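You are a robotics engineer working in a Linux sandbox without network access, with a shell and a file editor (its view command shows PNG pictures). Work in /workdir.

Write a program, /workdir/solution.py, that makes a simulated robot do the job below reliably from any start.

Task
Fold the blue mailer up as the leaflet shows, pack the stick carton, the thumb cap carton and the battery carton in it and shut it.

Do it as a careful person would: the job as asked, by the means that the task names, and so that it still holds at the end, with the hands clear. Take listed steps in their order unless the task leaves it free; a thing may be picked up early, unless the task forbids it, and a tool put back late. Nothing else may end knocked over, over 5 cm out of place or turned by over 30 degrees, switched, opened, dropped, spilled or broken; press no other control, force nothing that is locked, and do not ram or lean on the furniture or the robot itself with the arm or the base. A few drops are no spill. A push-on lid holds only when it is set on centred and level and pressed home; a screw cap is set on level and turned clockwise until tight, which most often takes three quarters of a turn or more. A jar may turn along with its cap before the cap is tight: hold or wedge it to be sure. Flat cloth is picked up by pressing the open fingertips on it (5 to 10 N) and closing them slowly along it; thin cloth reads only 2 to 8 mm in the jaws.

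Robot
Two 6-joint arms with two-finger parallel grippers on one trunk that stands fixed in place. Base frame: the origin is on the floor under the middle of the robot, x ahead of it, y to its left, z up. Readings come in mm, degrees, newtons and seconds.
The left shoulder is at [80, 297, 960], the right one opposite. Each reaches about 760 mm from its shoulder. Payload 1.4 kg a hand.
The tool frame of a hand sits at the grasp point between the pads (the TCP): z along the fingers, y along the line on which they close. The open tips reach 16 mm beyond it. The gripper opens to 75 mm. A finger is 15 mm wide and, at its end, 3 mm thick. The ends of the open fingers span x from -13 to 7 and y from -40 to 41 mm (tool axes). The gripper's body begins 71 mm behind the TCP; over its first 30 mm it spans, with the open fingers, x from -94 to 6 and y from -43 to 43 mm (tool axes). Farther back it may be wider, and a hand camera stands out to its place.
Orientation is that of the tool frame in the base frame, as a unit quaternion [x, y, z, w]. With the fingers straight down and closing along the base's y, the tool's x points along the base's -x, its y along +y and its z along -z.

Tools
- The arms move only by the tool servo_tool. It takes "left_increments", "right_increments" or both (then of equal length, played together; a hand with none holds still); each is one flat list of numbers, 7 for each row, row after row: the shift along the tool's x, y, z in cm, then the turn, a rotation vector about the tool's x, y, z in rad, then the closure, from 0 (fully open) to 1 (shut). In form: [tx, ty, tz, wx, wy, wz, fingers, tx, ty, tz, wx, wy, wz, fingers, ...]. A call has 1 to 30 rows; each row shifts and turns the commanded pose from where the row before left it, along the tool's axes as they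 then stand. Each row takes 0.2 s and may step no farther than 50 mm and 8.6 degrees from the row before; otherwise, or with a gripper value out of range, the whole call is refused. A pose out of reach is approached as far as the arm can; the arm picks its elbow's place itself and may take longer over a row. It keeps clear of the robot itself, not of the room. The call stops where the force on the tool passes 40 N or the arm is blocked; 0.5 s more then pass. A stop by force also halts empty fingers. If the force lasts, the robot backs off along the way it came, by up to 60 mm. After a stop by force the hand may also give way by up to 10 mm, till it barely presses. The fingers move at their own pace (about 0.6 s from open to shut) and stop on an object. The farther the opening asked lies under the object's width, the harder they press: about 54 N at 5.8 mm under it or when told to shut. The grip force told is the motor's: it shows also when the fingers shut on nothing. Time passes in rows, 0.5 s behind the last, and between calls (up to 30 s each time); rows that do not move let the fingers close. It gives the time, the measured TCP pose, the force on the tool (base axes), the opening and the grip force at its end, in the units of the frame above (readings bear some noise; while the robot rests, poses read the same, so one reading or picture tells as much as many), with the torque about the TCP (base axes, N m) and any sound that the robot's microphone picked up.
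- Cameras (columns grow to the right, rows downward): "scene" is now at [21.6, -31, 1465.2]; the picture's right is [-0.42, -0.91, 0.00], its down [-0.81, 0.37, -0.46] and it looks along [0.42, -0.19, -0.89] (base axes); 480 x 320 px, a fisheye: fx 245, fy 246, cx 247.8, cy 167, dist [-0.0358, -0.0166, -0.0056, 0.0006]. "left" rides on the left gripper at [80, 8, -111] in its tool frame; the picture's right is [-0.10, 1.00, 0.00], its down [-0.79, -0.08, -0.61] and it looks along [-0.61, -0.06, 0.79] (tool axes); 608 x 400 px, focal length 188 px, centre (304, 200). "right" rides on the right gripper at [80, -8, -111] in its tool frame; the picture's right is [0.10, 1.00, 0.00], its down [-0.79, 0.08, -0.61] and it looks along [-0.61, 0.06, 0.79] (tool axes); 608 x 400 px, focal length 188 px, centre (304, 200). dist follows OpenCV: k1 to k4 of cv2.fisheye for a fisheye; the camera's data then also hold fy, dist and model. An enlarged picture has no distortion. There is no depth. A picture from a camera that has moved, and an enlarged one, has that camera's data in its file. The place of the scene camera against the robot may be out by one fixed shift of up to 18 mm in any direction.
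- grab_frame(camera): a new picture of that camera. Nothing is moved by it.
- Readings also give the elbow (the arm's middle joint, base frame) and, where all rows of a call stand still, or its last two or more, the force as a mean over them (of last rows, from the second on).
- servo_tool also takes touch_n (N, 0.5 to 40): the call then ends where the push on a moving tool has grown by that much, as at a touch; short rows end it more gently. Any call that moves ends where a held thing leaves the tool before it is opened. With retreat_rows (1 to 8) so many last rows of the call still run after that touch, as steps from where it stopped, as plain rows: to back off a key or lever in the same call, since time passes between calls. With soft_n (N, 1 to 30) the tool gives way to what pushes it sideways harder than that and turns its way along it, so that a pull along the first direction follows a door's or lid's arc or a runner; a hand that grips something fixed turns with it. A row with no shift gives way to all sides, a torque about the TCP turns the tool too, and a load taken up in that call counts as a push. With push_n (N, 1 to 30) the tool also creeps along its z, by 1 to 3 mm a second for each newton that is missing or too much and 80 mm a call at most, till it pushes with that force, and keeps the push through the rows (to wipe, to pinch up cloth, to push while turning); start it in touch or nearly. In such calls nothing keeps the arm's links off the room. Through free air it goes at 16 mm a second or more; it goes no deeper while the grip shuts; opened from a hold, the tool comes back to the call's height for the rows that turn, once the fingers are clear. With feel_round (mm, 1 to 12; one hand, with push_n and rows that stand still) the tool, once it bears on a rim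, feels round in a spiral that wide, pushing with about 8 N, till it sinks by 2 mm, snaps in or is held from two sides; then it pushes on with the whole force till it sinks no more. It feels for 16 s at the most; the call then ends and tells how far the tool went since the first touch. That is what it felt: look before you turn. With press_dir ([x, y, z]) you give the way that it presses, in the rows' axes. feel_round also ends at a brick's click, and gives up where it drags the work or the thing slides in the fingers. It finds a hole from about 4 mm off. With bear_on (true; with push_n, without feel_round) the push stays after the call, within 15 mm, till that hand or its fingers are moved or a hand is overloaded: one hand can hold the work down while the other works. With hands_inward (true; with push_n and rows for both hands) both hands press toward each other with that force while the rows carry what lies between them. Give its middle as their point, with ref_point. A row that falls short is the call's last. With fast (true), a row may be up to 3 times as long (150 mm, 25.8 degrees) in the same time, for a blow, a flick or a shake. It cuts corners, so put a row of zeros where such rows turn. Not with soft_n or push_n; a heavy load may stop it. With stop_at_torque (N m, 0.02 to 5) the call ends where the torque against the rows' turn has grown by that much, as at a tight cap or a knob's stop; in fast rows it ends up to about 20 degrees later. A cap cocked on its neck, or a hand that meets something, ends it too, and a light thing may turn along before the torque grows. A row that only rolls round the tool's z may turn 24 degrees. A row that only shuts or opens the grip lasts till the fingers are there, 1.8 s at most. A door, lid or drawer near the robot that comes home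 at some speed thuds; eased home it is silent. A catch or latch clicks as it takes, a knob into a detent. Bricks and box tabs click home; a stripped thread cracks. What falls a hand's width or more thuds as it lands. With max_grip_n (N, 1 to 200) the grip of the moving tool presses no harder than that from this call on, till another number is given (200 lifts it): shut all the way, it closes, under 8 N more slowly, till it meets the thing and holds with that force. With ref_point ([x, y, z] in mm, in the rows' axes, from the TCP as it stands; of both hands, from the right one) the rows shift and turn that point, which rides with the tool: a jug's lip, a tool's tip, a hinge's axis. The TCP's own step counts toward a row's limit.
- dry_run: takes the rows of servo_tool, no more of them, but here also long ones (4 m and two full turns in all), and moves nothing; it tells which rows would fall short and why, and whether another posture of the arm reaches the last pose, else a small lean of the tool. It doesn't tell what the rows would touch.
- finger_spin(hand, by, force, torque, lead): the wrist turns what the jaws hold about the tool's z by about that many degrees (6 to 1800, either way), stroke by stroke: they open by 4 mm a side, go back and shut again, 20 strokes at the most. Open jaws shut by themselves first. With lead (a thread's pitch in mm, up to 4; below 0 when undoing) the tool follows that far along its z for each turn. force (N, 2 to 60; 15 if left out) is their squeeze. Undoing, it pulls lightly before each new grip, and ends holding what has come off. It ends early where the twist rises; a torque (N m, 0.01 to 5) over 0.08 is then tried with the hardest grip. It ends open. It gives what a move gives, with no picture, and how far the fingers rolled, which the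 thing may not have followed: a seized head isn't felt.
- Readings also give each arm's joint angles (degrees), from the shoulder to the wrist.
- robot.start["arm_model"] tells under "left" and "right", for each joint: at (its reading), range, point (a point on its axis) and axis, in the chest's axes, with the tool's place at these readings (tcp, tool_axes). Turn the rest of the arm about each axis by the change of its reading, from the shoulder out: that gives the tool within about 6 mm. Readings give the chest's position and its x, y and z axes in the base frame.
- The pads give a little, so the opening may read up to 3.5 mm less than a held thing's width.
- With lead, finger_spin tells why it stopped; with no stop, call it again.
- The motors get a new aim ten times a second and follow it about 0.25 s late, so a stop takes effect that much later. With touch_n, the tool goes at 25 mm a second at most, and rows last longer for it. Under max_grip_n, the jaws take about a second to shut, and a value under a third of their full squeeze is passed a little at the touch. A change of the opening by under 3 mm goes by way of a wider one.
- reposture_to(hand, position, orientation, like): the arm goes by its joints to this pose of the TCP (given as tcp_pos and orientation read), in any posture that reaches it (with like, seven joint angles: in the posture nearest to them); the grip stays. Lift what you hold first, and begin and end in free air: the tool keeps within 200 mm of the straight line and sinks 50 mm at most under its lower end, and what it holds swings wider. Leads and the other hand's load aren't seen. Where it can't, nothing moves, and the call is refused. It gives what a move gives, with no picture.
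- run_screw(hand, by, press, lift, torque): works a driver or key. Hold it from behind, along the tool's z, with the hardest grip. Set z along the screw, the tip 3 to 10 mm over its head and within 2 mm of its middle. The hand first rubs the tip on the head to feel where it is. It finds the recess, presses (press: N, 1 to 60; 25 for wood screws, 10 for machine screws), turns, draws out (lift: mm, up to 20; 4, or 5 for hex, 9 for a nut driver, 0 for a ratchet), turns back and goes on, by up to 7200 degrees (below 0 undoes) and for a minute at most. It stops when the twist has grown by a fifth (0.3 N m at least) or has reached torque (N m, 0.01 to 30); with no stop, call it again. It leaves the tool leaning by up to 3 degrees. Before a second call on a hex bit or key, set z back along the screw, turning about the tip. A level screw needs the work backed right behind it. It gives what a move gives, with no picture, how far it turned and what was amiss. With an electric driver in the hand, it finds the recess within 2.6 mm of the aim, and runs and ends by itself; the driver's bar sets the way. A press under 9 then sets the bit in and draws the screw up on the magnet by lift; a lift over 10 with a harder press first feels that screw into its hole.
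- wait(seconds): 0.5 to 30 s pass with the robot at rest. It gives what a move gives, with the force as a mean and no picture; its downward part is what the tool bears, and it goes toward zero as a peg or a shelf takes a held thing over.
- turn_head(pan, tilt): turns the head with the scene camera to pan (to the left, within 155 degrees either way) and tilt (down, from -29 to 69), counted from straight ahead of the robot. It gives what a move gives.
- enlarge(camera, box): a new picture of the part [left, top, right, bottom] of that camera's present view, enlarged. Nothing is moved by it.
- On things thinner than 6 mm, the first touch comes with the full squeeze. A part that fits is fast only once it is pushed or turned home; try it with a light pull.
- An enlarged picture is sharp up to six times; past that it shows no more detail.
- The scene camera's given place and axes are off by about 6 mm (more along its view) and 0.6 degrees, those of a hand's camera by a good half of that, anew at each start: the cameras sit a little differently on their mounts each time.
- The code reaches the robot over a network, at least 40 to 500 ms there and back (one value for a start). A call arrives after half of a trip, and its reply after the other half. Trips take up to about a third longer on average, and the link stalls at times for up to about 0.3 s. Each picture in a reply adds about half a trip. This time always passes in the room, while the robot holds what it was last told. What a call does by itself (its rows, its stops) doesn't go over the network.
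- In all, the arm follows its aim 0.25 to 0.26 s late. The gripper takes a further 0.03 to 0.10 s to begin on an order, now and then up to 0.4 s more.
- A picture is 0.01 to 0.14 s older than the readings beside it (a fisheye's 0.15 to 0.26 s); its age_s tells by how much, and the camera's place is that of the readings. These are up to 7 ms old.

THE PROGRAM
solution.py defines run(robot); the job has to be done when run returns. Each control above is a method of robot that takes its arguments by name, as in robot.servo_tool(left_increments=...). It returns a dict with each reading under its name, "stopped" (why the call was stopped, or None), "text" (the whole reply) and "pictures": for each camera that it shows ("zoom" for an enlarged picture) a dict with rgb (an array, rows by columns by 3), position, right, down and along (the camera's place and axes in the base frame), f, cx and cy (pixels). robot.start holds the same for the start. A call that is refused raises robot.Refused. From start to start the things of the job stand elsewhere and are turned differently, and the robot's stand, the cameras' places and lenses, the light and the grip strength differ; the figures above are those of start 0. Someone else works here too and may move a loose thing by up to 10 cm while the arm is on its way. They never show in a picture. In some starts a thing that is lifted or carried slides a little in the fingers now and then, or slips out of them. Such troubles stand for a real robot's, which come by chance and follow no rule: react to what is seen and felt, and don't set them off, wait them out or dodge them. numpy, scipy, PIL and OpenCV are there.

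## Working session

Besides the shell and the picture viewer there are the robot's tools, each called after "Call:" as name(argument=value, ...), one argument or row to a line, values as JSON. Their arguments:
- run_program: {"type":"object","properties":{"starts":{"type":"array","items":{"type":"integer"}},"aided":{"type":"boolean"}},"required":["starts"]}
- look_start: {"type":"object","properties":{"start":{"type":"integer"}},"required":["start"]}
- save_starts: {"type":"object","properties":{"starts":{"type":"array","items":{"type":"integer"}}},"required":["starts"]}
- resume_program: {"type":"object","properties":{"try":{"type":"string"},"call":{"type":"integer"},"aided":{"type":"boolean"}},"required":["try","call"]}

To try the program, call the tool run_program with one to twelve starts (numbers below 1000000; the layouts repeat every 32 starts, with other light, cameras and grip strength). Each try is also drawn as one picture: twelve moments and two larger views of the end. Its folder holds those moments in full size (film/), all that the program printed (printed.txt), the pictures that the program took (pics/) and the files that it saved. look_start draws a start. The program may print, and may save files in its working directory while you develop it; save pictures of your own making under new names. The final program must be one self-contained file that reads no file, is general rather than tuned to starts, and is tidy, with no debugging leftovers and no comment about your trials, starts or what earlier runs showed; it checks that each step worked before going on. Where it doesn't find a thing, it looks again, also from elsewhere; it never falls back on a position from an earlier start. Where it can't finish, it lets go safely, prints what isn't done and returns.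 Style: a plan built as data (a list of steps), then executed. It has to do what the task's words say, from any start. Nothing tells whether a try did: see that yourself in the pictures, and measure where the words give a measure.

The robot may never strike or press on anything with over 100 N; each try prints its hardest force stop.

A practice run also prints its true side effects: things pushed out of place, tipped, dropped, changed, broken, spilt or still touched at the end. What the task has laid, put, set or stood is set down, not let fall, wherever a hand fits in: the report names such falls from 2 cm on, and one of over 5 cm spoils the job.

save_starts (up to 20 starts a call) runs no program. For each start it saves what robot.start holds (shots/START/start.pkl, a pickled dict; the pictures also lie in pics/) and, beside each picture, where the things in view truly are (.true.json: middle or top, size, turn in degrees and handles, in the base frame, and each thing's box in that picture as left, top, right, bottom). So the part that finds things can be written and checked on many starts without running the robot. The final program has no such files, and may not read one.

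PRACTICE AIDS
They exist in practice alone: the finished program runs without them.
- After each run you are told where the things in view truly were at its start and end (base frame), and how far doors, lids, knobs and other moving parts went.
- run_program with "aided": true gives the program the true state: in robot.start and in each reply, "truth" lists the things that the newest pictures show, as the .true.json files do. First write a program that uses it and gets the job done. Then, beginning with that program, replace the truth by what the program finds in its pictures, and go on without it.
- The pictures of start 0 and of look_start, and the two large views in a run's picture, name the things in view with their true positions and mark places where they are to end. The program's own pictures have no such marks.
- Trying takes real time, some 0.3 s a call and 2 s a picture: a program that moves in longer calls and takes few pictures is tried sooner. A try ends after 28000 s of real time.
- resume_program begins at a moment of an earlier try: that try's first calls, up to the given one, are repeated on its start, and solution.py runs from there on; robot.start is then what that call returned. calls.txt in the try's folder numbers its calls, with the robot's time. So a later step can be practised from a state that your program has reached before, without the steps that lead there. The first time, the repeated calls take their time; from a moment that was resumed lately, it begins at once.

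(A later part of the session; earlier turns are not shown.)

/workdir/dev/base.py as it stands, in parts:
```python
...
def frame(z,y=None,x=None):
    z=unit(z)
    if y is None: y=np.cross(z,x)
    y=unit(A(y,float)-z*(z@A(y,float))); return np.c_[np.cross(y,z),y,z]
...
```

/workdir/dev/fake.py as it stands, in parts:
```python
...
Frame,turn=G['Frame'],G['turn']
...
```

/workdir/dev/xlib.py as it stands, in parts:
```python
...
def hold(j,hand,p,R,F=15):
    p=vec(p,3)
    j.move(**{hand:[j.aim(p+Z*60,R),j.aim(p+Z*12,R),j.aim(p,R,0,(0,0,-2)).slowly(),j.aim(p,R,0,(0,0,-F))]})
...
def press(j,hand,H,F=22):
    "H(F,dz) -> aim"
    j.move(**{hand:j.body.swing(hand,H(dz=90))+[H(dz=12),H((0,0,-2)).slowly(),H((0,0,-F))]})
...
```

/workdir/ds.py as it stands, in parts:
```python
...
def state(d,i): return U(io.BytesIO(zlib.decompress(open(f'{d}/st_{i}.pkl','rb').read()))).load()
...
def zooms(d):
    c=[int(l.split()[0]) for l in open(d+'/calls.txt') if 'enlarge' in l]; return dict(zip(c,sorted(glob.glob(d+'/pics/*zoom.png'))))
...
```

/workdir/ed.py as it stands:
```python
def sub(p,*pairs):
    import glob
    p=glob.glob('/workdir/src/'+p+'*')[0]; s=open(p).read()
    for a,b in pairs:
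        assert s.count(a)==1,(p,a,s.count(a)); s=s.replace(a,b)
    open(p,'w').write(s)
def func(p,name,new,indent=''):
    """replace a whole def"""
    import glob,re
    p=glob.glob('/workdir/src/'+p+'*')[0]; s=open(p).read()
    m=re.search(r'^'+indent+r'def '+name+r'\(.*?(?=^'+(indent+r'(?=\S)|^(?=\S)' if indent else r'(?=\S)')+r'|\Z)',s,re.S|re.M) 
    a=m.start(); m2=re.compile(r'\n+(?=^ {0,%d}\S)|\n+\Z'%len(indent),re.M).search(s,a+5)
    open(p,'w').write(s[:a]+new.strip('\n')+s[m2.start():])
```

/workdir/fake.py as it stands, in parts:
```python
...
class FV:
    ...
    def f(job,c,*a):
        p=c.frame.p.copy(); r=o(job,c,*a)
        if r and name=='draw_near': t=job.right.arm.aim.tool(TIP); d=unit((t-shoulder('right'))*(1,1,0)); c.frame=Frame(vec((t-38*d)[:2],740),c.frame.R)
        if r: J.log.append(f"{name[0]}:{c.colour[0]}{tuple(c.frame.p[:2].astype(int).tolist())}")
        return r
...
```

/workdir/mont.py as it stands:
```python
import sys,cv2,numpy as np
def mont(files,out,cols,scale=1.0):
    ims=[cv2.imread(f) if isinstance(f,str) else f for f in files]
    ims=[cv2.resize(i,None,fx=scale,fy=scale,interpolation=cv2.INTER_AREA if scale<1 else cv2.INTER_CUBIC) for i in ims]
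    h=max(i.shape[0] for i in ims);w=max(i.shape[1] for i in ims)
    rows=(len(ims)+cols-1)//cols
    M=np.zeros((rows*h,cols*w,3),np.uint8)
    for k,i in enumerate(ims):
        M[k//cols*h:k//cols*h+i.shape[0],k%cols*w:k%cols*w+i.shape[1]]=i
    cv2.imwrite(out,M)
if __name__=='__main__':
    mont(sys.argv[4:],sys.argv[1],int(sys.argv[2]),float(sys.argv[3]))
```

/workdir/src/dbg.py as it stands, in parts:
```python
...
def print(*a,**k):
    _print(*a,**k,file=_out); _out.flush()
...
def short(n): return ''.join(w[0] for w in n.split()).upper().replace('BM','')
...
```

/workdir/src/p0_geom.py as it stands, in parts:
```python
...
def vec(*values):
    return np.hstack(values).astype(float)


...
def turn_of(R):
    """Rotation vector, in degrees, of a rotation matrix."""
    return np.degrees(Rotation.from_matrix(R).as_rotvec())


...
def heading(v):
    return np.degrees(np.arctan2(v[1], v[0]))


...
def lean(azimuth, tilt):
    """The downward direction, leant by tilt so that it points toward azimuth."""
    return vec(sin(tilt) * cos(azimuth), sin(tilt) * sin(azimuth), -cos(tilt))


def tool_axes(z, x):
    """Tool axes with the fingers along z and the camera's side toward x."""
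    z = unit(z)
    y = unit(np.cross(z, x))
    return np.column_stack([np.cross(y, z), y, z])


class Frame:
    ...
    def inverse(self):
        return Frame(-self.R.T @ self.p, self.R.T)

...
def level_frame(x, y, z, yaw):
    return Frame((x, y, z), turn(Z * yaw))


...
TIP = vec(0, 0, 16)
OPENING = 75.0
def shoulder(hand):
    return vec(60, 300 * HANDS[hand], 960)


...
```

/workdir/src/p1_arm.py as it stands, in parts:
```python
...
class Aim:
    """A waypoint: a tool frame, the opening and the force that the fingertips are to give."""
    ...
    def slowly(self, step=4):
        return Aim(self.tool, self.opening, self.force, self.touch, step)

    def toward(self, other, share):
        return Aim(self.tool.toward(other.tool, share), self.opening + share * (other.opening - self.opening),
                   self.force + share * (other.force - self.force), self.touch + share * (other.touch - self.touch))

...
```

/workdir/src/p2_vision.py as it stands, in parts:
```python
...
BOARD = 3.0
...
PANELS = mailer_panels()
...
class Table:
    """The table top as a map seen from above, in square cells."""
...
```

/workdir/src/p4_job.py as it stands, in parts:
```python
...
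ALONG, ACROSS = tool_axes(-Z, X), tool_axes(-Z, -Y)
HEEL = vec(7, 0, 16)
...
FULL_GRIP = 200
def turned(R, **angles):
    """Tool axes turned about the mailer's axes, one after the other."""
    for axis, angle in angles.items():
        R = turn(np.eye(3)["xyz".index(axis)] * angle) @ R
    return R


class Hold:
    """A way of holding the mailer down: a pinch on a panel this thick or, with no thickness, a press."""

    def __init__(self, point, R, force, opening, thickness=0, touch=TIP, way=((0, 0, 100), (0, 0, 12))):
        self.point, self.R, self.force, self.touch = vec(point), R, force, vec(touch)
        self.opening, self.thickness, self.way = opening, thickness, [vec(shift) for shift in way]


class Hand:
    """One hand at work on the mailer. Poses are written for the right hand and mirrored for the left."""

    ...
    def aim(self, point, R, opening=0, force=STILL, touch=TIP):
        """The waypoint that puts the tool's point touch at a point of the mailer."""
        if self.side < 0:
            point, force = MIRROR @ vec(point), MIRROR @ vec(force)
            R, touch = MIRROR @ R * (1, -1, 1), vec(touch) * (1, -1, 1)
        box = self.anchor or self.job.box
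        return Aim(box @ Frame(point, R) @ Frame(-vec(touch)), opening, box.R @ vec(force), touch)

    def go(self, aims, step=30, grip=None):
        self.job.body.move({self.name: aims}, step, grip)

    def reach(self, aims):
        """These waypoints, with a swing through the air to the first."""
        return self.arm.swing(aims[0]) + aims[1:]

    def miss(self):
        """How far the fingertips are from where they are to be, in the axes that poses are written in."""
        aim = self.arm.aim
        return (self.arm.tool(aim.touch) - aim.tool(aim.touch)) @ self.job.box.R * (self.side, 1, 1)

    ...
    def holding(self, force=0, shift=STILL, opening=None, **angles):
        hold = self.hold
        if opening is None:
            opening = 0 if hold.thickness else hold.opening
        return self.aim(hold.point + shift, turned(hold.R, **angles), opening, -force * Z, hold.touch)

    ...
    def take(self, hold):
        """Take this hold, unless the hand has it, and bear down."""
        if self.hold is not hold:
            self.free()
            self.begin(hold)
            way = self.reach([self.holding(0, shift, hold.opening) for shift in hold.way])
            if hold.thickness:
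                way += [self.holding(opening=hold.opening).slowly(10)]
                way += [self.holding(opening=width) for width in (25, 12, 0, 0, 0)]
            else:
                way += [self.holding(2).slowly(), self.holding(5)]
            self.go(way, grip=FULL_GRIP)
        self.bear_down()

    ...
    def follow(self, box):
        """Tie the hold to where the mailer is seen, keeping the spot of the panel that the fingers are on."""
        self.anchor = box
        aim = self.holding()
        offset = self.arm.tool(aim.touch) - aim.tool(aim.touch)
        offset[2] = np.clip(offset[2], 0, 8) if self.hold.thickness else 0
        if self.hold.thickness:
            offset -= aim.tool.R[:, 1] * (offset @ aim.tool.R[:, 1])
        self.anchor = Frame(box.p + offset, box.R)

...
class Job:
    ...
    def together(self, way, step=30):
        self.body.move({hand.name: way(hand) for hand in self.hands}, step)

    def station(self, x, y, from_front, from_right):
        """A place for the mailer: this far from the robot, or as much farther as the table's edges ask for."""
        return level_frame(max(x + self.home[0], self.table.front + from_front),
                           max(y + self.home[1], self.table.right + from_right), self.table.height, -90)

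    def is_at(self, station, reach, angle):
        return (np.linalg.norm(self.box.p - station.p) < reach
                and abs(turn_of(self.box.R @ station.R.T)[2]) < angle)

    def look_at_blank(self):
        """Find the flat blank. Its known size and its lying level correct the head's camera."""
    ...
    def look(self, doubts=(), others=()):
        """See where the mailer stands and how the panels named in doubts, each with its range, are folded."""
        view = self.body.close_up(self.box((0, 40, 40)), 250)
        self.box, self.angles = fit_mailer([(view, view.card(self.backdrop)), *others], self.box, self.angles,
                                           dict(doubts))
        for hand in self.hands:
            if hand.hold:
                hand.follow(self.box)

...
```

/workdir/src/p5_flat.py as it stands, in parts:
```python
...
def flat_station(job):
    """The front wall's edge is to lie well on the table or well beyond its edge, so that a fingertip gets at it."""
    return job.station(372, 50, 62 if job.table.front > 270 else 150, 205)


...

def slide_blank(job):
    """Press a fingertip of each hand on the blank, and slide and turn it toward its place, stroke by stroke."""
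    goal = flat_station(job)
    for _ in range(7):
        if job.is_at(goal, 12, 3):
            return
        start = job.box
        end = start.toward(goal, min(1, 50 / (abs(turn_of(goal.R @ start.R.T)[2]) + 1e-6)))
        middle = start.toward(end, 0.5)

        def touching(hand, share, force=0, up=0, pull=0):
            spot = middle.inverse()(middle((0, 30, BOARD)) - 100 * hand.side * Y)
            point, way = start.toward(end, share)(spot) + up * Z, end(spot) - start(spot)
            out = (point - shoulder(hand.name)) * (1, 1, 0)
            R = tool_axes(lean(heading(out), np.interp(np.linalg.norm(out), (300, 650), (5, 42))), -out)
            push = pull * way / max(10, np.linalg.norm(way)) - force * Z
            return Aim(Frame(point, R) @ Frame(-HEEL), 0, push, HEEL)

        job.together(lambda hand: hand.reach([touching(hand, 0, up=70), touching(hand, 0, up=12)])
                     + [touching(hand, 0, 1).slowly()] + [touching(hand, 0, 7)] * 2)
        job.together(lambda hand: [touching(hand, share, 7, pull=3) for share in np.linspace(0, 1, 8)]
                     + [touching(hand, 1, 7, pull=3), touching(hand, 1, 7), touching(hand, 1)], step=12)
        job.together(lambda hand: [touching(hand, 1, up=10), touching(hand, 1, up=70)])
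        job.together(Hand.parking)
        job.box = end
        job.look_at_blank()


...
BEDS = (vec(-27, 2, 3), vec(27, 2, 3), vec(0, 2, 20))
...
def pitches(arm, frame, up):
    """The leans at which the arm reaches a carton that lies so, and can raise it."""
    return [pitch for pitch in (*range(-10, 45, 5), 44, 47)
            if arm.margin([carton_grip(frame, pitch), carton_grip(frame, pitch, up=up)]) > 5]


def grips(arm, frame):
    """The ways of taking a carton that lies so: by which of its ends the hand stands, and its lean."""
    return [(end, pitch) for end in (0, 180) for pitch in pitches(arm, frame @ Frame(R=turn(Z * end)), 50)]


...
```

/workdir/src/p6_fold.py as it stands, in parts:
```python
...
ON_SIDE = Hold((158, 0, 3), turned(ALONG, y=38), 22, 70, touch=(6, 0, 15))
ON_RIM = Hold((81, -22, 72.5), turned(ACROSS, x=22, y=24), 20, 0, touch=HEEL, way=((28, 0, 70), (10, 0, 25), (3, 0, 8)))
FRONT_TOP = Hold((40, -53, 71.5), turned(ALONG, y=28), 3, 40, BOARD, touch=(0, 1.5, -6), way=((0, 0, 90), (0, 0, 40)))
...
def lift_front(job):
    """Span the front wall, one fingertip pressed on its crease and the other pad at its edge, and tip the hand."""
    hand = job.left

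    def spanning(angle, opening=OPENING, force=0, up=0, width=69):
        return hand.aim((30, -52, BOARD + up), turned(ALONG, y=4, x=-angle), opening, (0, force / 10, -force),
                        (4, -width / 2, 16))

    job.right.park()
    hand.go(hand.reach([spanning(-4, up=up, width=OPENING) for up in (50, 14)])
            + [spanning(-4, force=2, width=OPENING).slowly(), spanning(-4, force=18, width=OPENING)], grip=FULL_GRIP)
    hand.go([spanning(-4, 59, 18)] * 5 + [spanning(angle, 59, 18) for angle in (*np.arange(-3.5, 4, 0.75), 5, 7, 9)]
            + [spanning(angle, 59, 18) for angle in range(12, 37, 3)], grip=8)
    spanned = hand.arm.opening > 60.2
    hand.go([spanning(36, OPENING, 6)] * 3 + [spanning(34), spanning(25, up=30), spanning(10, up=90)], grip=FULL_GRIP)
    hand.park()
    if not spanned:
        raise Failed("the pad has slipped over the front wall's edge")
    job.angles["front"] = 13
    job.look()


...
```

View /tmp/m.png

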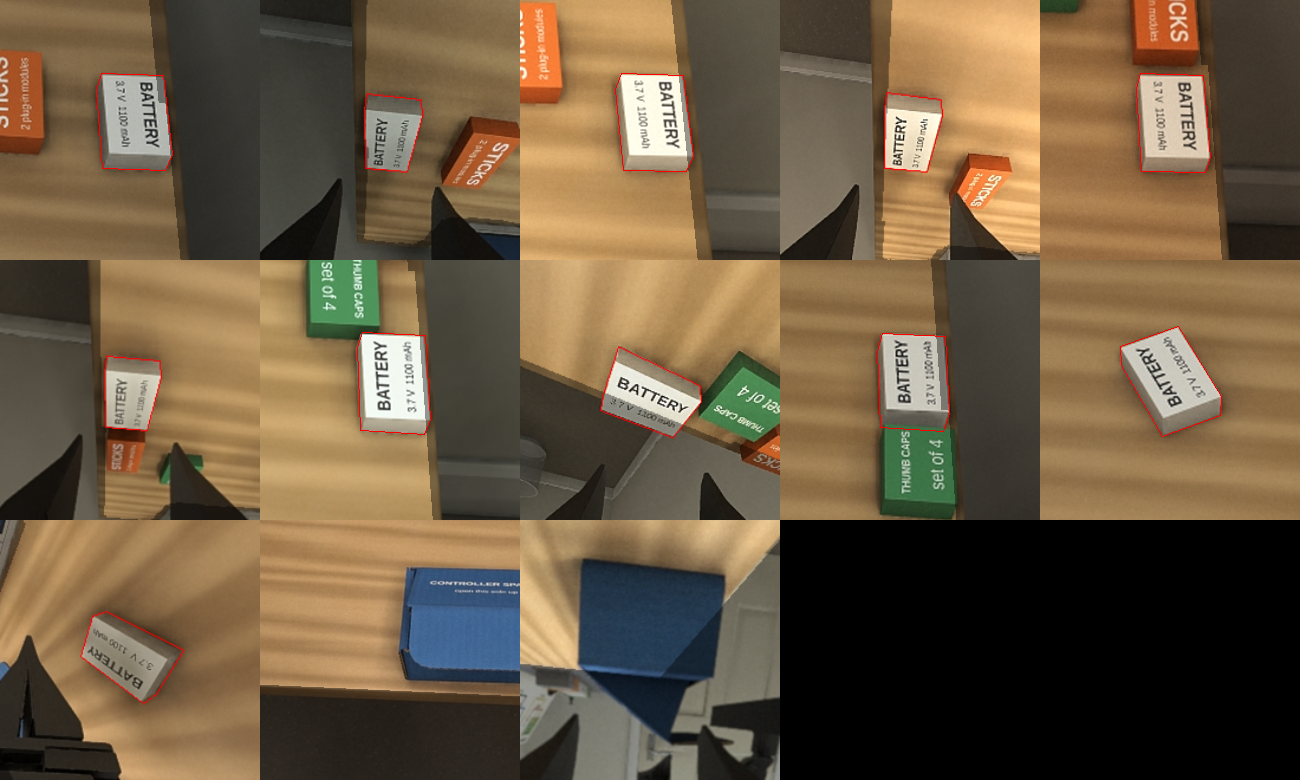

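```bash
cd /workdir && cat > x9.py <<'P'
from ds import *
def mk(cls,o):
    n=G[cls].__new__(G[cls]); n.__dict__.update(o.__dict__); return n
d='runs/106_start68'
last=max(int(f.split('_')[-1][:-4]) for f in glob.glob(d+'/st_*.pkl'))
job,_,_,_=state(d,last); arm=mk('Arm',job.body.arms['right']); print(last,job.home,job.table.front,job.table.right)
for c in job.cartons: print(c.name,c.frame.p)
fr=level_frame(650.8,-164.6,740,-0.8); print(grips(arm,fr))
for bed in BEDS:
    place=lambda pitch: job.box @ level_frame(*bed + 1.5 * (pitch - 30) * Y, -90)
    print([put for put in (20, 25, 30, 35) if put in pitches(arm, place(put), 92 - bed[2])])
P
python3 x9.py; cat x7.py; awk '/^25 /{f=1} f' runs/106_start83/log.txt | cut -c1-170 | head -50
```

```text
21 [  2.8 -10.4  -2.4] 340.0 -192.0
stick carton [ 517.4 -167.8  740. ]
thumb cap carton [ 587. -164.  740.]
battery carton [ 591.  -262.8  740. ]
[(180, 30), (180, 35), (180, 40), (180, 44), (180, 47)]
[20, 25, 30, 35]
[20, 25, 30, 35]
[20, 25, 30, 35]
import sys; sys.argv=['x','99:99']
exec(open('fake.py').read().split("args=[a for")[0])
F=Fake(0); J=F.job=Job(F); J.table.front,J.table.right=200,-300; h=J.left
def m(aim):
    a=h.arm; q=a.joints_for(aim.tool)[0]; tool,P,A=chain('left',q); g=chain('left',q+joint_torques(P,A,tool(aim.touch),aim.force)/STIFFNESS)[0]
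    return round(solve_joints('left',g)[1]),round(chest_clearance(g))
def sp(angle,force,y,up=0,width=69,x=30): return h.aim((x,-52,BOARD+up),turned(ALONG,y=y,x=-angle),60,(0,force/10,-force),(4,-width/2,16))
for y in (4,10,-4):
  for yc in (50,90):
    for xc in (345,360,372,390,405,420,440):
        J.box=level_frame(xc,yc,740,-90)
        print(y,yc,xc,[m(sp(a,f,y,u)) for a,f,u in((-4,18,0),(-4,0,50),(30,18,0),(36,18,0),(30,0,0),(36,0,0),(25,0,30),(10,0,90))])
25 fold the left wing c503 2344s  M(398,11,-1) 
      504 l take  [ 8. -0. -2.] F [ 2. -2.  8.] w0.0 M(398,11,-1) 
      505 l bear_down  [ 9. -2. -5.] F [ 2. -3. 23.] w0.0 M(398,11,-1) 
      506 r release  [-1.  3. -1.] F [-0. -3. -1.] w25.5 M(399,11,-1) 
    look 507 e(-1,3,0) L=5/3
      509 r tip_lid  [-2. 15.  6.] F [-1.  3.  3.] w0.0 M(399,11,-1) BW=91 L=41
      510 r tip_lid  [-1.  3. -5.] F [-1.  3.  0.] w0.0 M(399,11,-2) L=15
      511 r look_from_side  [ 0.  3. -2.] F [0. 0. 1.] w74.9 M(399,11,-2) 
    look 513 e(0,3,0) BW=91/91 L=17/15 TF=54/56
26 tip the lid forward c513 2386s  M(399,11,-2) 
      514 l bear_down  [ 6. -0. -5.] F [-1.  0. 18.] w0.0 M(399,11,-2) t3 
      515 r tuck_in  [-0.  3. -1.] F [ 0. -0. -0.] w66.0 M(399,11,-2) TF=64
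      516 r tuck_in  [ 4.  2. -8.] F [-1.  1.  2.] w40.3 M(419,11,1) L=46 TF=104
      517 r tuck_in  [ 2. 11.  3.] F [-1.  1.  2.] w41.3 M(428,12,1) L=62 TF=99
      518 r tuck_in  [  4.  -1. -10.] F [-1.  3.  1.] w74.9 M(428,12,1) L=81 TF=59
      519 r shut_lid  [ 5.  1. -2.] F [ 3. -3. 19.] w74.6 M(428,13,1) L=87 TF=35
      521 r shut_lid  [-0.  5. -3.] F [-0. -1. -1.] w74.9 M(430,14,1) L=54 TF=46
      522 l release  [3. 1. 0.] F [-0. -1. -2.] w0.0 M(430,14,1) 
      523 l park  [ 3.  2. -1.] F [-2. -3. -2.] w0.0 M(430,14,1) 
      524 r look_from_side  [-0.  3. -4.] F [0. 0. 1.] w74.9 M(430,14,1) 
    look 526 e(-2,1,1) BW=93/91 L=58/54 TF=48/46
  ! check 526 M(430,14,1) 
      527 r look_from_side  [-1.  3. -1.] F [1. 1. 1.] w74.9 M(430,14,1) 
    look 529 e(-2,1,1) BW=93/91 L=57/54 TF=46/46
  ! check 529 M(430,14,1) 
      530 l take  [ 15. -11. -18.] F [ 2. -1.  0.] w0.0 M(430,14,1) 
      531 l bear_down  [ 48. -53. -61.] F [-0. -0.  0.] w0.0 M(430,14,1) 
      532 l release  [4. 2. 0.] F [-1.  0. -1.] w0.0 M(430,13,1) 
  ! failed 532 the fingertips have slid off the card ['shut_lid:1851', 'take:900', 'bear_down:916'] M(430,13,1) 
      533 r back_off  [ 1.  4. -4.] F [-0. -2. -2.] w74.9 M(430,13,1) 
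      534 r park  [0. 4. 1.] F [-1.  2.  1.] w0.0 M(430,13,1) 
      535 l back_off  [ 3.  1. -1.] F [ 1. -2. -2.] w14.0 M(430,13,1) 
      536 l park  [3. 3. 1.] F [1. 0. 1.] w0.0 M(430,13,1) 
      537 r look_from_side  [ 0.  3. -5.] F [1. 0. 1.] w74.9 M(430,13,1) 
    look 539 e(-3,1,1) BW=93/91 L=57/54 TF=46/46
  ! check 539 M(430,13,1) 
      540 l take  [ 13. -11. -17.] F [-1.  2. -0.] w0.0 M(430,13,1) 
      541 l bear_down  [ 48. -55. -61.] F [ 1. -2.  2.] w0.0 M(430,13,1) 
      542 l release  [ 2. -0.  0.] F [-2.  1. -1.] w0.0 M(430,13,1) 
  ! failed 542 the fingertips have slid off the card ['shut_lid:1851', 'take:900', 'bear_down:916'] M(430,13,1) 
      543 r back_off  [-0.  3. -2.] F [-0.  0. -2.] w74.9 M(430,13,1) 
      544 r park  [-2.  3.  1.] F [0. 3. 0.] w0.0 M(430,13,1) 
      545 l back_off  [ 4.  0. -0.] F [-0. -1. -2.] w14.0 M(430,13,1) 
      546 l park  [ 4.  3. -1.] F [ 0. -0.  1.] w0.0 M(430,13,1) 
      547 r look_from_side  [ 1.  3. -4.] F [ 1. -0.  1.] w74.9 M(430,13,1) 
    look 549 e(-3,1,1) BW=93/91 L=57/54 TF=47/46
  ! check 549 M(430,13,1) 
      550 l take  [ 14. -10. -16.] F [-0.  1.  1.] w0.0 M(430,13,1) 
      551 l bear_down  [ 49. -55. -60.] F [-0.  1.  0.] w0.0 M(430,13,1) 
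      552 l release  [ 2.  1. -1.] F [-1. -0. -1.] w0.0 M(431,12,0) 
```

```bash
cd /workdir && for d in runs/106_start* runs/104_start* runs/105_start*; do awk -v d=$d '/^25 /{f=1} f&&/l take|l bear_down|l release/&&n<4{n++; s=s" | "$3" "$4$5","$6","$7$8} f&&/tuck_in/&&m<4{m++; match($0,/M\([0-9,-]*\)/); t=t" "substr($0,RSTART,RLENGTH)} END{if(s)print d,s,t}' $d/log.txt; done | cut -c6-260; grep -h -B1 "r bear_down" runs/106_start*/log.txt | grep "r take" | cut -c1-70 | head -50
```

```text
106_start107  | take [6.,0.,-0.]F | bear_down [8.,-2.,-4.]F | bear_down [3.,1.,-3.]F | release [3.2.,0.],F[-0.  M(404,20,1) M(404,20,1) M(405,20,1) M(405,20,1)
106_start110  | take [6.,-3.,-1.]F | bear_down [7.,-7.,-5.]F | bear_down [3.,1.,-3.]F | release [0.,-1.,1.]F  M(403,14,2) M(404,14,2) M(404,14,2) M(404,14,2)
106_start25  | take [3.,-2.,1.]F | bear_down [6.,-2.,-3.]F | bear_down [2.,2.,-0.]F | release [-1.-3.,1.],F[  M(405,23,0) M(405,23,0) M(406,23,1) M(410,24,2)
106_start64  | take [2.,-1.,-0.]F | bear_down [4.,-4.,-6.]F | bear_down [1.,1.,-3.]F | release [4.,-4.,-5.]F  M(408,10,0) M(411,10,2) M(412,10,2) M(412,10,2)
106_start76  | take [5.,-6.,-1.]F | bear_down [7.,-9.,-5.]F | bear_down [3.,1.,-4.]F | release [1.,-3.,0.]F  M(400,11,-1) M(400,11,-1) M(401,11,0) M(401,11,0)
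106_start83  | take [8.,-0.,-2.]F | bear_down [9.,-2.,-5.]F | bear_down [6.,-0.,-5.]F | release [3.1.,0.],F[-0.  M(399,11,-2) M(419,11,1) M(428,12,1) M(428,12,1)
104_start66  | take [4.,1.,-0.]F | bear_down [5.,-2.,-6.]F | bear_down [2.,0.,-4.]F | release [-1.2.,-3.],F[-0.  M(397,6,0) M(397,6,0) M(397,6,0) M(398,6,0)
104_start81  | take [6.,-2.,-1.]F | bear_down [7.,-4.,-5.]F | bear_down [2.,1.,-3.]F | release [2.0.,2.],F[  M(405,20,2) M(405,20,2) M(405,20,2) M(405,21,2)
104_start83  | take [4.,-3.,-0.]F | bear_down [6.,-8.,-7.]F | bear_down [1.,2.,-3.]F | release [1.,-2.,-2.]F  M(402,23,2) M(402,23,2) M(402,23,2) M(402,23,2)
104_start87  | take [3.,-3.,0.]F | bear_down [6.,-7.,-6.]F | bear_down [1.,2.,-3.]F | release [-0.-0.,-3.],F[  M(402,17,1) M(402,17,1) M(402,17,1) M(403,17,1)
104_start88  | take [5.,-2.,-1.]F | bear_down [7.,-5.,-6.]F | bear_down [3.,1.,-4.]F | release [1.,0.,-1.]F  M(400,15,1) M(400,15,1) M(400,15,1) M(401,15,1)
104_start91  | take [5.,-2.,0.]F | bear_down [6.,-5.,-4.]F | bear_down [3.,1.,-2.]F | release [0.,-0.,1.]F  M(405,21,0) M(405,21,-1) M(405,21,0) M(405,21,-1)
104_start92  | take [4.,-3.,1.]F | bear_down [6.,-6.,-5.]F | bear_down [0.,2.,-0.]F | release [-2.-1.,-4.],F[  M(404,22,0) M(404,22,0) M(404,22,0) M(405,22,0)
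104_start94  | take [8.,-5.,-2.]F | bear_down [10.-8.,-6.],F[ | bear_down [14.-0.,-7.],F[ | release [4.,-2.,1.]F  M(404,35,-3) M(417,71,-12) M(418,78,-13) M(436,58,-5)
      263 r take  [ 3. -4. -1.] F [ 2. -1.  8.] w59.4 M(374,56,1) 
      277 r take  [ 2. -4. -1.] F [ 1. -2.  6.] w74.6 M(360,57,0) 
      289 r take  [ 2. -4.  0.] F [ 2. -2.  8.] w69.4 M(390,47,0) 
      311 r take  [ 1. -2. -2.] F [1. 0. 1.] w2.6 M(409,19,2) 
      138 r take  [ 1. -3. -1.] F [ 3. -1. 10.] w59.3 M(379,56,1) 
      152 r take  [ 0. -1. -1.] F [1. 0. 5.] w74.6 M(359,59,1) 
      164 r take  [ 0. -5.  1.] F [ 2. -3. 11.] w69.4 M(394,48,0) 
      186 r take  [ 1. -3. -3.] F [0. 1. 3.] w2.6 M(410,19,2) RFE=86
      138 r take  [ 3. -3. -2.] F [ 2. -1.  9.] w59.8 M(389,63,2) 
      148 r take  [ 2. -3. -2.] F [ 2. -3.  7.] w74.8 M(354,66,0) 
      160 r take  [ 4. -5. -0.] F [ 3. -1. 12.] w69.5 M(387,57,0) 
      182 r take  [ 1. -3. -3.] F [ 2. -0.  3.] w2.5 M(407,34,3) 
      111 r take  [ 4. -4. -1.] F [ 2. -1.  8.] w59.4 M(382,52,3) 
      125 r take  [ 5. -2. -2.] F [0. 1. 8.] w74.8 M(358,64,0) 
      137 r take  [ 3. -2.  1.] F [ 2. -3. 10.] w69.3 M(389,52,0) 
      159 r take  [ 2. -1. -3.] F [0. 1. 3.] w2.4 M(409,20,1) RFE=83
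      316 r take  [ 1. -1.  2.] F [ 1. -1.  4.] w2.4 M(402,20,0) 
      161 r take  [ 4. -1. -0.] F [ 3. -2.  9.] w60.1 M(376,57,-2) 
      172 r take  [ 4. -4. -1.] F [ 3. -5.  7.] w75.0 M(357,57,1) 
      184 r take  [ 1. -1.  2.] F [ 3. -1. 10.] w69.9 M(389,47,1) 
      206 r take  [ 1. -2. -1.] F [ 1. -2.  3.] w2.5 M(408,20,3) 
      355 r take  [-3. -1. -0.] F [ 1. -1.  3.] w2.4 M(400,16,2) 
      125 r take  [ 3. -2. -1.] F [ 2. -1. 10.] w60.2 M(376,68,0) 
      139 r take  [ 2. -1. -1.] F [-0. -0.  6.] w74.9 M(360,67,0) 
      151 r take  [ 2. -2.  0.] F [ 1. -0. 10.] w69.8 M(392,56,0) 
      173 r take  [ 1. -1. -2.] F [ 0. -1.  2.] w2.6 M(410,28,2) 
      323 r take  [ 0. -1.  0.] F [ 2. -0.  4.] w2.4 M(403,24,1) 
      122 r take  [ 5.  3. -0.] F [ 3. -1. 11.] w60.1 M(374,52,-3) 
      135 r take  [ 6.  4. -1.] F [-0. -1.  4.] w74.9 M(355,54,-1) 
      147 r take  [ 5. -1.  1.] F [ 2. -2.  9.] w69.8 M(385,44,-1) 
      169 r take  [ 3. -0. -3.] F [ 1. -0.  2.] w2.5 M(406,12,1) RFE=8
      328 r take  [-1.  1.  1.] F [ 3. -1.  4.] w2.5 M(404,11,1) 
      168 r take  [ 5. -7. -1.] F [ 2. -3.  8.] w59.7 M(404,59,0) 
      178 r take  [ 5. -4. -1.] F [ 2. -3.  7.] w74.9 M(360,58,0) 
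      190 r take  [ 1. -4.  1.] F [ 2. -2.  9.] w69.5 M(390,47,0) 
      212 r take  [ 3. -3. -2.] F [-1.  1.  4.] w2.7 M(405,18,1) 
      152 r take  [ 2. -3. -1.] F [ 1. -2.  9.] w59.8 M(387,59,1) 
      166 r take  [ 2. -1. -0.] F [-1.  1.  6.] w74.9 M(357,55,-1) 
      178 r take  [ 1. -0. -1.] F [ 2. -1. 11.] w69.6 M(389,47,-1) 
      200 r take  [-0. -3. -3.] F [1. 0. 4.] w2.4 M(404,21,0) 
      118 r take  [ 5. -2.  0.] F [ 3. -2. 10.] w60.2 M(377,58,-2) 
      128 r take  [ 4. -2. -1.] F [-1.  0.  7.] w75.0 M(356,59,1) 
      140 r take  [3. 1. 1.] F [ 2. -1.  7.] w70.0 M(387,49,1) 
      162 r take  [ 2. -2. -1.] F [ 0. -0.  2.] w2.5 M(406,19,3) 
      310 r take  [-0. -2.  2.] F [ 1. -1.  5.] w2.4 M(405,21,3) 
      272 r take  [ 4.  0. -0.] F [ 1. -0.  9.] w59.8 M(389,50,4) 
      286 r take  [ 6.  2. -1.] F [-0.  1.  6.] w74.9 M(358,69,-3) 
      302 r take  [ 2. -1.  1.] F [ 2. -4. 11.] w69.7 M(402,55,-1) 
      335 r take  [ 2. -0. -3.] F [ 0. -1.  2.] w2.6 M(410,22,-1) 
      492 r take  [-1. -1. -1.] F [ 1. -1.  4.] w2.3 M(402,18,-1) 
```

```bash
cd /workdir && python3 x7.py | head -14; grep -h -B6 -A3 "! failed.*lift_front" runs/106_start*/log.txt runs/104_start*/log.txt | grep -v "park\|back_off" | cut -c1-150 | head -70; grep -h "lift_front" runs/106_start{64,76,25,107,110,103}/log.txt | cut -c1-120
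```

```text
4 50 345 [(48, 15), (53, 33), (34, 99), (28, 114), (27, 91), (19, 95), (28, 81), (33, 70)]
4 50 360 [(51, 29), (56, 48), (32, 114), (25, 129), (24, 106), (16, 110), (26, 96), (32, 83)]
4 50 372 [(53, 40), (55, 60), (30, 126), (23, 141), (22, 118), (13, 123), (24, 108), (31, 94)]
4 50 390 [(56, 57), (54, 78), (27, 143), (19, 158), (19, 136), (9, 141), (21, 126), (29, 111)]
4 50 405 [(59, 71), (53, 94), (24, 158), (15, 173), (16, 151), (6, 156), (19, 142), (28, 125)]
4 50 420 [(61, 85), (52, 109), (20, 173), (11, 187), (12, 166), (2, 171), (16, 157), (26, 139)]
4 50 440 [(59, 104), (50, 129), (15, 192), (4, 207), (7, 186), (-5, 191), (12, 177), (24, 158)]
4 90 345 [(40, 15), (45, 33), (37, 100), (30, 115), (29, 91), (21, 95), (30, 81), (35, 70)]
4 90 360 [(43, 29), (48, 48), (34, 115), (28, 130), (26, 106), (18, 110), (28, 96), (34, 83)]
4 90 372 [(45, 40), (50, 60), (33, 127), (26, 142), (24, 118), (16, 123), (26, 108), (33, 94)]
4 90 390 [(48, 57), (53, 79), (29, 144), (22, 159), (21, 136), (12, 141), (23, 126), (31, 110)]
4 90 405 [(51, 71), (55, 94), (27, 159), (19, 174), (18, 151), (9, 156), (21, 141), (30, 125)]
4 90 420 [(54, 85), (54, 109), (24, 173), (15, 188), (15, 166), (6, 171), (18, 157), (28, 139)]
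4 90 440 [(58, 103), (53, 129), (19, 193), (10, 208), (11, 186), (0, 191), (15, 177), (26, 158)]
4 calibrate the hands at the c252 807s  M(374,55,1) 
      253 l lift_front  [ 3. -1. -2.] F [-1. -2. 20.] w74.9 M(374,55,1) 
      254 l lift_front  [ 5.  3. -4.] F [-1. -3. 15.] w57.6 M(373,55,1) 
      255 l lift_front  [-0.  4.  1.] F [-1.  2.  0.] w75.0 M(374,55,1) FW=4
  ! failed 256 the pad has slipped over the front wall's edge ['lift_front:1438'] M(374,55,1) 
    look 257 e(1,-1,0) 
      258 l lift_front  [ 3. -1. -3.] F [-2. -2. 19.] w74.8 M(374,55,1) 
      259 l lift_front  [ 4.  2. -1.] F [-1. -4. 16.] w67.3 M(373,55,1) FW=44
--
      113 l calibrate_hands  [-2.  1.  0.] F [ 4. -5. -0.] w0.0 M(440,64,-2) 
4 calibrate the hands at the c116 385s  M(440,64,-2) 
      118 l lift_front  [-1. -6.  2.] F [-1.  3. 24.] w74.6 M(440,64,-2) 
      119 l lift_front  [  2. -10.  -2.] F [-4.  3. 17.] w65.3 M(437,64,-2) FW=34
   >> 120 left hand out of reach, approached as far as the arm can: row 1 (row 1: joint 4 at its end (1 is at the shoulder); short
  ! failed 120 a pose was out of reach ['lift_front:1435', '_go3:2082'] M(437,64,-2) 
   >> 124 left hand out of reach, approached as far as the arm can: row 4 (row 4: joint 4 at its end (1 is at the shoulder); short
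    look 131 e(-1,0,-1) 
      133 l lift_front  [ 4. -8.  3.] F [ 0.  1. 23.] w74.9 M(430,76,-4) 
   >> 134 left hand out of reach, approached as far as the arm can: row 27 (row 27: joint 4 at its end (1 is at the shoulder); sho
  ! failed 134 a pose was out of reach ['lift_front:1432', '_go3:2082'] M(426,76,-3) FW=38
   >> 138 left hand out of reach, approached as far as the arm can: row 5 (row 5: joint 4 at its end (1 is at the shoulder); short
    look 145 e(-1,1,-0) 
      147 l lift_front  [ 2. -7.  3.] F [ 3. -2. 23.] w74.9 M(424,87,-5) 
      148 l lift_front  [ 3. -7.  1.] F [ 1. -3. 15.] w64.3 M(422,87,-4) FW=39
   >> 149 left hand out of reach, approached as far as the arm can: row 1 (row 1: joint 4 at its end (1 is at the shoulder); short
  ! failed 149 a pose was out of reach ['lift_front:1435', '_go3:2082'] M(421,87,-4) FW=15
   >> 153 left hand out of reach, approached as far as the arm can: row 4 (row 4: joint 4 at its end (1 is at the shoulder); short
    look 160 e(-1,0,-1) 
      162 l lift_front  [ 2. -4.  3.] F [ 1.  1. 23.] w74.6 M(418,95,-5) 
      163 l lift_front  [ 2. -2.  1.] F [-2. -1. 17.] w65.5 M(415,96,-4) FW=49
   >> 164 left hand out of reach, approached as far as the arm can: row 2 (row 2: joint 4 at its end (1 is at the shoulder); short
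  ! failed 164 a pose was out of reach ['lift_front:1435', '_go3:2082'] M(415,96,-4) FW=19
   >> 168 left hand out of reach, approached as far as the arm can: row 4 (row 4: joint 4 at its end (1 is at the shoulder); short
--
      104 l calibrate_hands  [ 2.  2. -0.] F [ 2. -3.  1.] w0.0 M(375,68,0) 
      106 l calibrate_hands  [ 1.  2. -2.] F [-2.  1.  0.] w0.0 M(375,68,0) 
4 calibrate the hands at the c109 347s  M(375,68,0) 
      110 l lift_front  [ 3. -3.  0.] F [-0. -2. 21.] w74.6 M(375,68,0) 
   >> 111 stopped in row 3 (left hand): the force on the tool passed its limit at 40 N (the readings are from after the stop); the
  ! failed 111 stopped in row 3 (left hand): the force on the tool passed its limit at 40 N (the readings ['lift_front:1432', '_go3:2082'] M(376,68,0)
--
4 calibrate the hands at the c141 422s  M(390,59,1) 
      142 l lift_front  [ 1. -3. -1.] F [-1.  2. 21.] w73.8 M(390,59,1) 
      143 l lift_front  [ 3.  1. -4.] F [-1. -3. 14.] w57.7 M(389,58,1) 
      144 l lift_front  [-2.  2. -0.] F [-3.  3. -0.] w74.9 M(389,59,1) 
  ! failed 145 the pad has slipped over the front wall's edge ['lift_front:1438'] M(389,59,1) 
    look 146 e(-0,-0,-0) 
      147 l lift_front  [ 0. -3. -1.] F [-1.  2. 21.] w74.2 M(389,59,1) 
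      148 l lift_front  [ 3. -1. -0.] F [-0. -3. 16.] w64.0 M(387,59,1) FW=39
--
      118 l calibrate_hands  [-0. -1. -3.] F [-1.  2. -0.] w0.0 M(373,51,-3) 
4 calibrate the hands at the c121 419s  M(373,51,-3) 
      122 l lift_front  [ 2. -7. -2.] F [ 1. -3. 23.] w74.9 M(373,51,-3) 
      123 l lift_front  [ 2. -0.  0.] F [ 0. -3. 17.] w63.7 M(373,51,-3) FW=39
   >> 124 stopped in row 2 (left hand): the force on the tool passed its limit at 40 N (the readings are from after the stop); the
  ! failed 124 stopped in row 2 (left hand): the force on the tool passed its limit at 40 N (the readings ['lift_front:1431', '_go3:2073'] M(373,51,-3
   >> 128 left hand out of reach, approached as far as the arm can: row 9 (row 9: joint 4 at its end (1 is at the shoulder); short
--
4 calibrate the hands at the c132 526s  M(374,84,1) 
      133 l lift_front  [ 3. -6. -3.] F [-1. -2. 18.] w75.0 M(374,84,1) 
      134 l lift_front  [ 5. -2. -4.] F [-1. -3. 12.] w59.1 M(373,84,1) 
      135 l lift_front  [2. 0. 2.] F [-2.  3. -1.] w74.8 M(374,84,1) 
  ! failed 136 the pad has slipped over the front wall's edge ['lift_front:1434'] M(374,84,1) 
    look 137 e(0,-1,-1) 
      138 l lift_front  [ 5. -6. -3.] F [-1. -1. 16.] w74.5 M(374,84,1) 
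      139 l lift_front  [ 6.  0. -0.] F [-0. -3. 14.] w63.7 M(373,84,1) FW=39
      117 l lift_front  [ 2. -5. -2.] F [ 0. -2. 20.] w74.9 M(374,52,-3) 
      118 l lift_front  [ 2. -0. -0.] F [ 0. -3. 15.] w65.2 M(374,52,-3) FW=39
      119 l lift_front  [1. 0. 1.] F [-2.  3. -0.] w74.5 M(374,52,-3) FW=12
      113 l lift_front  [ 1. -7. -2.] F [-0. -2. 20.] w74.9 M(377,58,-2) 
      114 l lift_front  [ 2. -0. -0.] F [ 0. -1. 15.] w64.0 M(376,58,-1) FW=39
      115 l lift_front  [ 1. -1.  1.] F [-2.  2.  0.] w74.9 M(376,58,-1) FW=12
      110 l lift_front  [ 3. -3.  0.] F [-0. -2. 21.] w74.6 M(375,68,0) 
  ! failed 111 stopped in row 3 (left hand): the force on the tool passed its limit at 40 N (the readings ['lift_front:1
      120 l lift_front  [ 1. -2. -0.] F [-0. -3. 19.] w74.9 M(376,68,0) 
      121 l lift_front  [0. 2. 0.] F [ 0. -4. 15.] w67.7 M(375,67,0) FW=39
      122 l lift_front  [-0.  3.  4.] F [-2.  4.  0.] w74.9 M(376,68,0) FW=14
      106 l lift_front  [ 3. -2. -1.] F [ 1. -2. 20.] w74.8 M(382,52,3) 
      107 l lift_front  [ 3.  2. -1.] F [ 1. -3. 16.] w67.8 M(381,52,3) FW=40
      108 l lift_front  [1. 4. 0.] F [-3.  3. -0.] w75.0 M(382,52,3) FW=14
      156 l lift_front  [ 0. -5. -2.] F [ 0. -1. 20.] w75.0 M(375,57,-2) 
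      157 l lift_front  [ 1.  1. -0.] F [ 0. -4. 16.] w64.8 M(375,57,-2) FW=39
      158 l lift_front  [-1.  2.  1.] F [-2.  3.  1.] w75.0 M(375,57,-2) FW=14
      133 l lift_front  [ 2. -4. -2.] F [ 1. -2. 20.] w75.0 M(380,56,1) 
      134 l lift_front  [ 3.  1. -1.] F [ 0. -4. 15.] w67.5 M(379,56,1) FW=39
      135 l lift_front  [-1.  1. -1.] F [-2.  3.  0.] w74.5 M(379,56,1) FW=14
```

```bash
cd /workdir && for d in runs/106_start83 runs/104_start83; do awk '/^2 /{f=1} /^3 /{print; exit} f' $d/log.txt | cut -c1-130 | head -20; done; cat > x10.py <<'P'
from ds import *
d=sys.argv[1]; j2,n2,_,_=state(d,3); j3,n3,_,_=state(d,4); print(j2.home,j2.table.front,j2.table.right,n2,n3)
box=j2.box; print(box.p,heading(box.R[:,0])+90)
T=Table(740); fs=[]
for c,f in zooms(d).items():
    if n2<c<=n3:
        fs.append(f)
print(len(fs)); os.system(f'python3 mont.py /tmp/m.png 8 0.36 '+' '.join(fs[:32]))
P
python3 x10.py runs/106_start83
```

```text
2 clear the cartons away c68 183s  M(413,85,175) 
  ! check 115 M(460,45,102) 
  ! check 116 M(460,45,102) 
  ! check 161 M(387,48,11) 
  ! check 162 M(387,48,11) 
  ! check 197 M(388,49,6) 
  ! check 198 M(388,49,6) 
3 lay the blank square c233 843s  M(388,49,4) 
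2 clear the cartons away c68 204s  M(413,85,175) 
  ! check 115 M(466,44,102) 
  ! check 116 M(466,44,102) 
  ! check 163 M(389,46,11) 
  ! check 164 M(389,46,11) 
  ! check 199 M(388,47,6) 
  ! check 200 M(388,47,6) 
3 lay the blank square c235 1007s  M(389,48,4) 
[-9.  -2.   0.8] 236.0 -332.0 68 233
[408.7  82.5 740. ] 175.71318921286866
42
```

View /tmp/m.png

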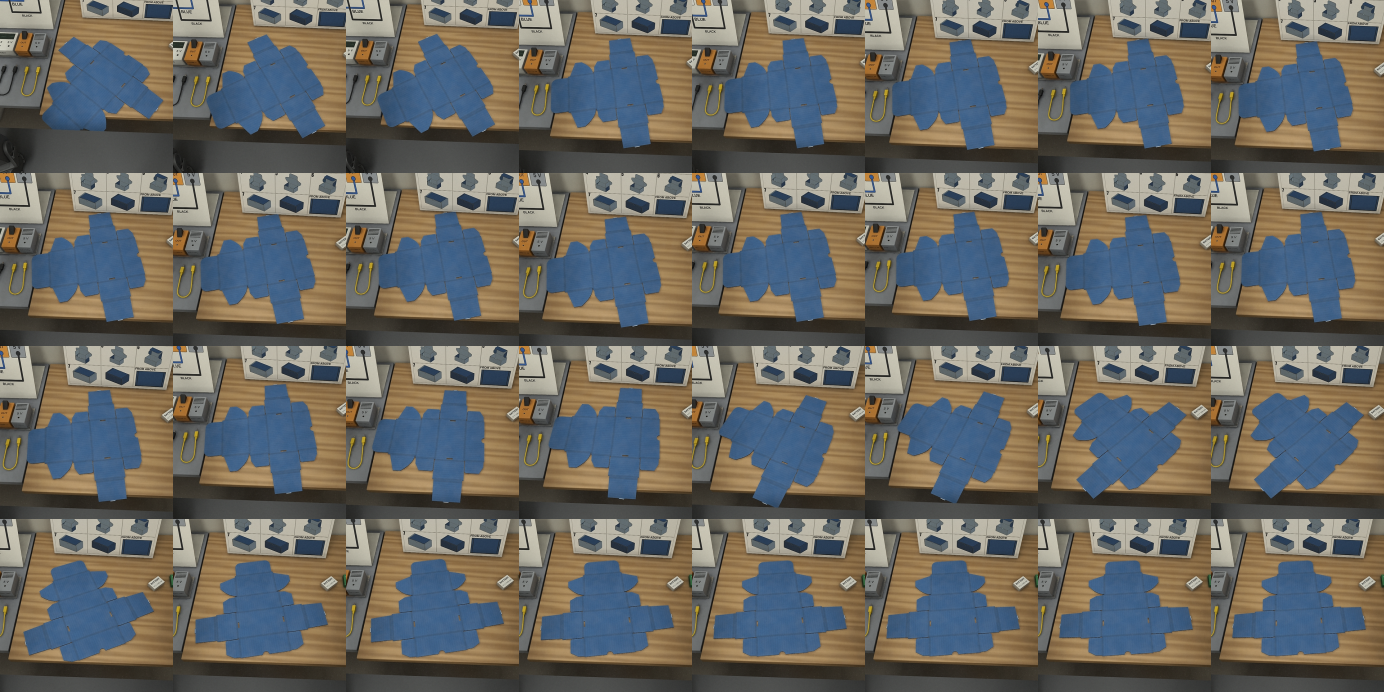

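```bash
cd /workdir && python3 - <<'P'
from ed import *
sub('p4',('''    """A way of holding the mailer down: a pinch on a panel this thick or, with no thickness, a press."""

    def __init__(self, point, R, force, opening, thickness=0, touch=TIP, way=((0, 0, 100), (0, 0, 12))):
        self.point, self.R, self.force, self.touch = vec(point), R, force, vec(touch)
        self.opening, self.thickness, self.way = opening, thickness, [vec(shift) for shift in way]
''','''    """A way of holding the mailer down: a pinch on a panel this thick or, with no thickness, a press.

    The hand comes by the shifts in way. Over a narrow spot it corrects its aim before it lands."""

    def __init__(self, point, R, force, opening, thickness=0, touch=TIP, way=((0, 0, 100), (0, 0, 12)), narrow=False):
        self.point, self.R, self.force, self.touch = vec(point), R, force, vec(touch)
        self.opening, self.thickness, self.way = opening, thickness, [vec(shift) for shift in way]
        self.narrow = narrow
'''),
('''            if hold.thickness:
                way += [self.holding(opening=hold.opening).slowly(10)]''','''            if hold.narrow:
                self.go(way + way[-1:], grip=FULL_GRIP)
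                self.anchor = Frame(self.anchor(self.miss() * (-self.side, -1, 0)), self.anchor.R)
                way = [self.holding(0, hold.way[-1])]
            if hold.thickness:
                way += [self.holding(opening=hold.opening).slowly(10)]'''),
('''        """Tie the hold to where the mailer is seen, keeping the spot of the panel that the fingers are on."""''',
 '''        """Tie a pinch to where the mailer is seen, keeping the spot of the panel that the fingers are on."""'''),
('''        offset[2] = np.clip(offset[2], 0, 8) if self.hold.thickness else 0
        if self.hold.thickness:
            offset -= aim''','''        offset[2] = np.clip(offset[2], 0, 8)
        offset -= aim'''),
('''            if hand.hold:
                hand.follow(self.box)''','''            if hand.hold and hand.hold.thickness:
                hand.follow(self.box)'''))
sub('p6',('''ON_RIM = Hold((81, -22, 72.5), turned(ACROSS, x=22, y=24), 20, 0, touch=HEEL, way=((28, 0, 70), (10, 0, 25), (3, 0, 8)))''',
'''ON_RIM = Hold((83, -22, 72.5), turned(ACROSS, x=22, y=24), 20, 0, touch=HEEL, narrow=True,
              way=((26, 0, 70), (8, 0, 25), (0, 0, 9)))'''),
('''    hand = job.left

    def spanning(angle, opening=OPENING, force=0, up=0, width=69):
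        return hand.aim((30, -52, BOARD + up), turned(ALONG, y=4, x=-angle), opening,''','''    hand, pitch = job.left, np.interp((job.box.p - job.home)[0], (390, 420), (4, 10))

    def spanning(angle, opening=OPENING, force=0, up=0, width=69):
        return hand.aim((30, -52, BOARD + up), turned(ALONG, y=pitch, x=-angle), opening,'''))
sub('p5',('''    return job.station(372, 50, 62 if job.table.front > 270 else 150, 205)
''','''    front = job.table.front - job.home[0]
    return job.station(min(372, front + 102), 50, 62, 205) if front > 258 else job.station(372, 50, 150, 205)
'''))
func('p5','slide_blank','''
def leftmost(blank):
    return max(blank(np.pad(panel.outline, ((0, 0), (0, 1))))[:, 1].max() for panel in PANELS.values())


def slide_stroke(job, end, pull):
    """Press a fingertip of each hand on the blank and slide it to a place; the share of the way that it fell short."""
    start = job.box
    middle = start.toward(end, 0.5)
    spots = {hand: middle.inverse()(middle((0, 30, BOARD)) - 100 * hand.side * Y) for hand in job.hands}

    def touching(hand, share, force=0, up=0, pull=0):
        point, way = start.toward(end, share)(spots[hand]) + up * Z, end(spots[hand]) - start(spots[hand])
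        out = (point - shoulder(hand.name)) * (1, 1, 0)
        R = tool_axes(lean(heading(out), np.interp(np.linalg.norm(out), (300, 650), (5, 42))), -out)
        push = pull * way / max(10, np.linalg.norm(way)) - force * Z
        return Aim(Frame(point, R) @ Frame(-HEEL), 0, push, HEEL)

    def way_left(blank):
        return sum(np.linalg.norm(end(spot) - blank(spot)) for spot in spots.values())

    job.together(lambda hand: hand.reach([touching(hand, 0, up=70), touching(hand, 0, up=12)])
                 + [touching(hand, 0, 1).slowly()] + [touching(hand, 0, 7)] * 2)
    job.together(lambda hand: [touching(hand, share, 7, pull=pull) for share in np.linspace(0, 1, 8)]
                 + [touching(hand, 1, 7, pull=pull), touching(hand, 1, 7), touching(hand, 1)], step=12)
    job.together(lambda hand: [touching(hand, 1, up=10), touching(hand, 1, up=70)])
    job.together(Hand.parking)
    job.box = end
    job.look_at_blank()
    return way_left(job.box) / way_left(start)


def slide_blank(job):
    """Slide and turn the blank to its place, stroke by stroke, keeping it from what lies on the table's left."""
    goal, pull = flat_station(job), 3
    for _ in range(8):
        if job.is_at(goal, 12, 3):
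            return
        end = job.box.toward(goal, min(1, 50 / (abs(turn_of(goal.R @ job.box.R.T)[2]) + 1e-6)))
        end.p[1] -= max(0, leftmost(end) - leftmost(goal))
        if slide_stroke(job, end, pull) > 0.55:
            pull = min(6, pull + 1.2)
''')
P
python3 fake.py 18 19 15 0 20 26 6 -a 0:9
```

```text
18 FAILED clear the cartons away there is no room for the cartons
18 6 raise the front wall 96 arms=16 [8, 8]raise_front
18 c:o(586, -94) |
19 6 raise the front wall 95 arms=16 [8, 8]release
19 c:o(518, -304) c:g(590, -304) |
15 6 raise the front wall 95 arms=15 [8, 8]release
15 c:o(518, -212) c:g(512, -140) |
0 6 raise the front wall 95 arms=15 [8, 8]release
0 c:o(518, -224) c:w(512, -164) |
20 6 raise the front wall 95 arms=16 [8, 8]release
20 c:g(508, -142) c:o(574, -142) c:w(646, -142) |
26 6 raise the front wall 95 arms=16 [8, 8]release
26 c:o(514, -202) c:w(586, -202) c:g(556, -130) |
6 6 raise the front wall 95 arms=16 [8, 8]release
6 c:o(526, -206) c:g(532, -134) c:w(598, -206) |
```

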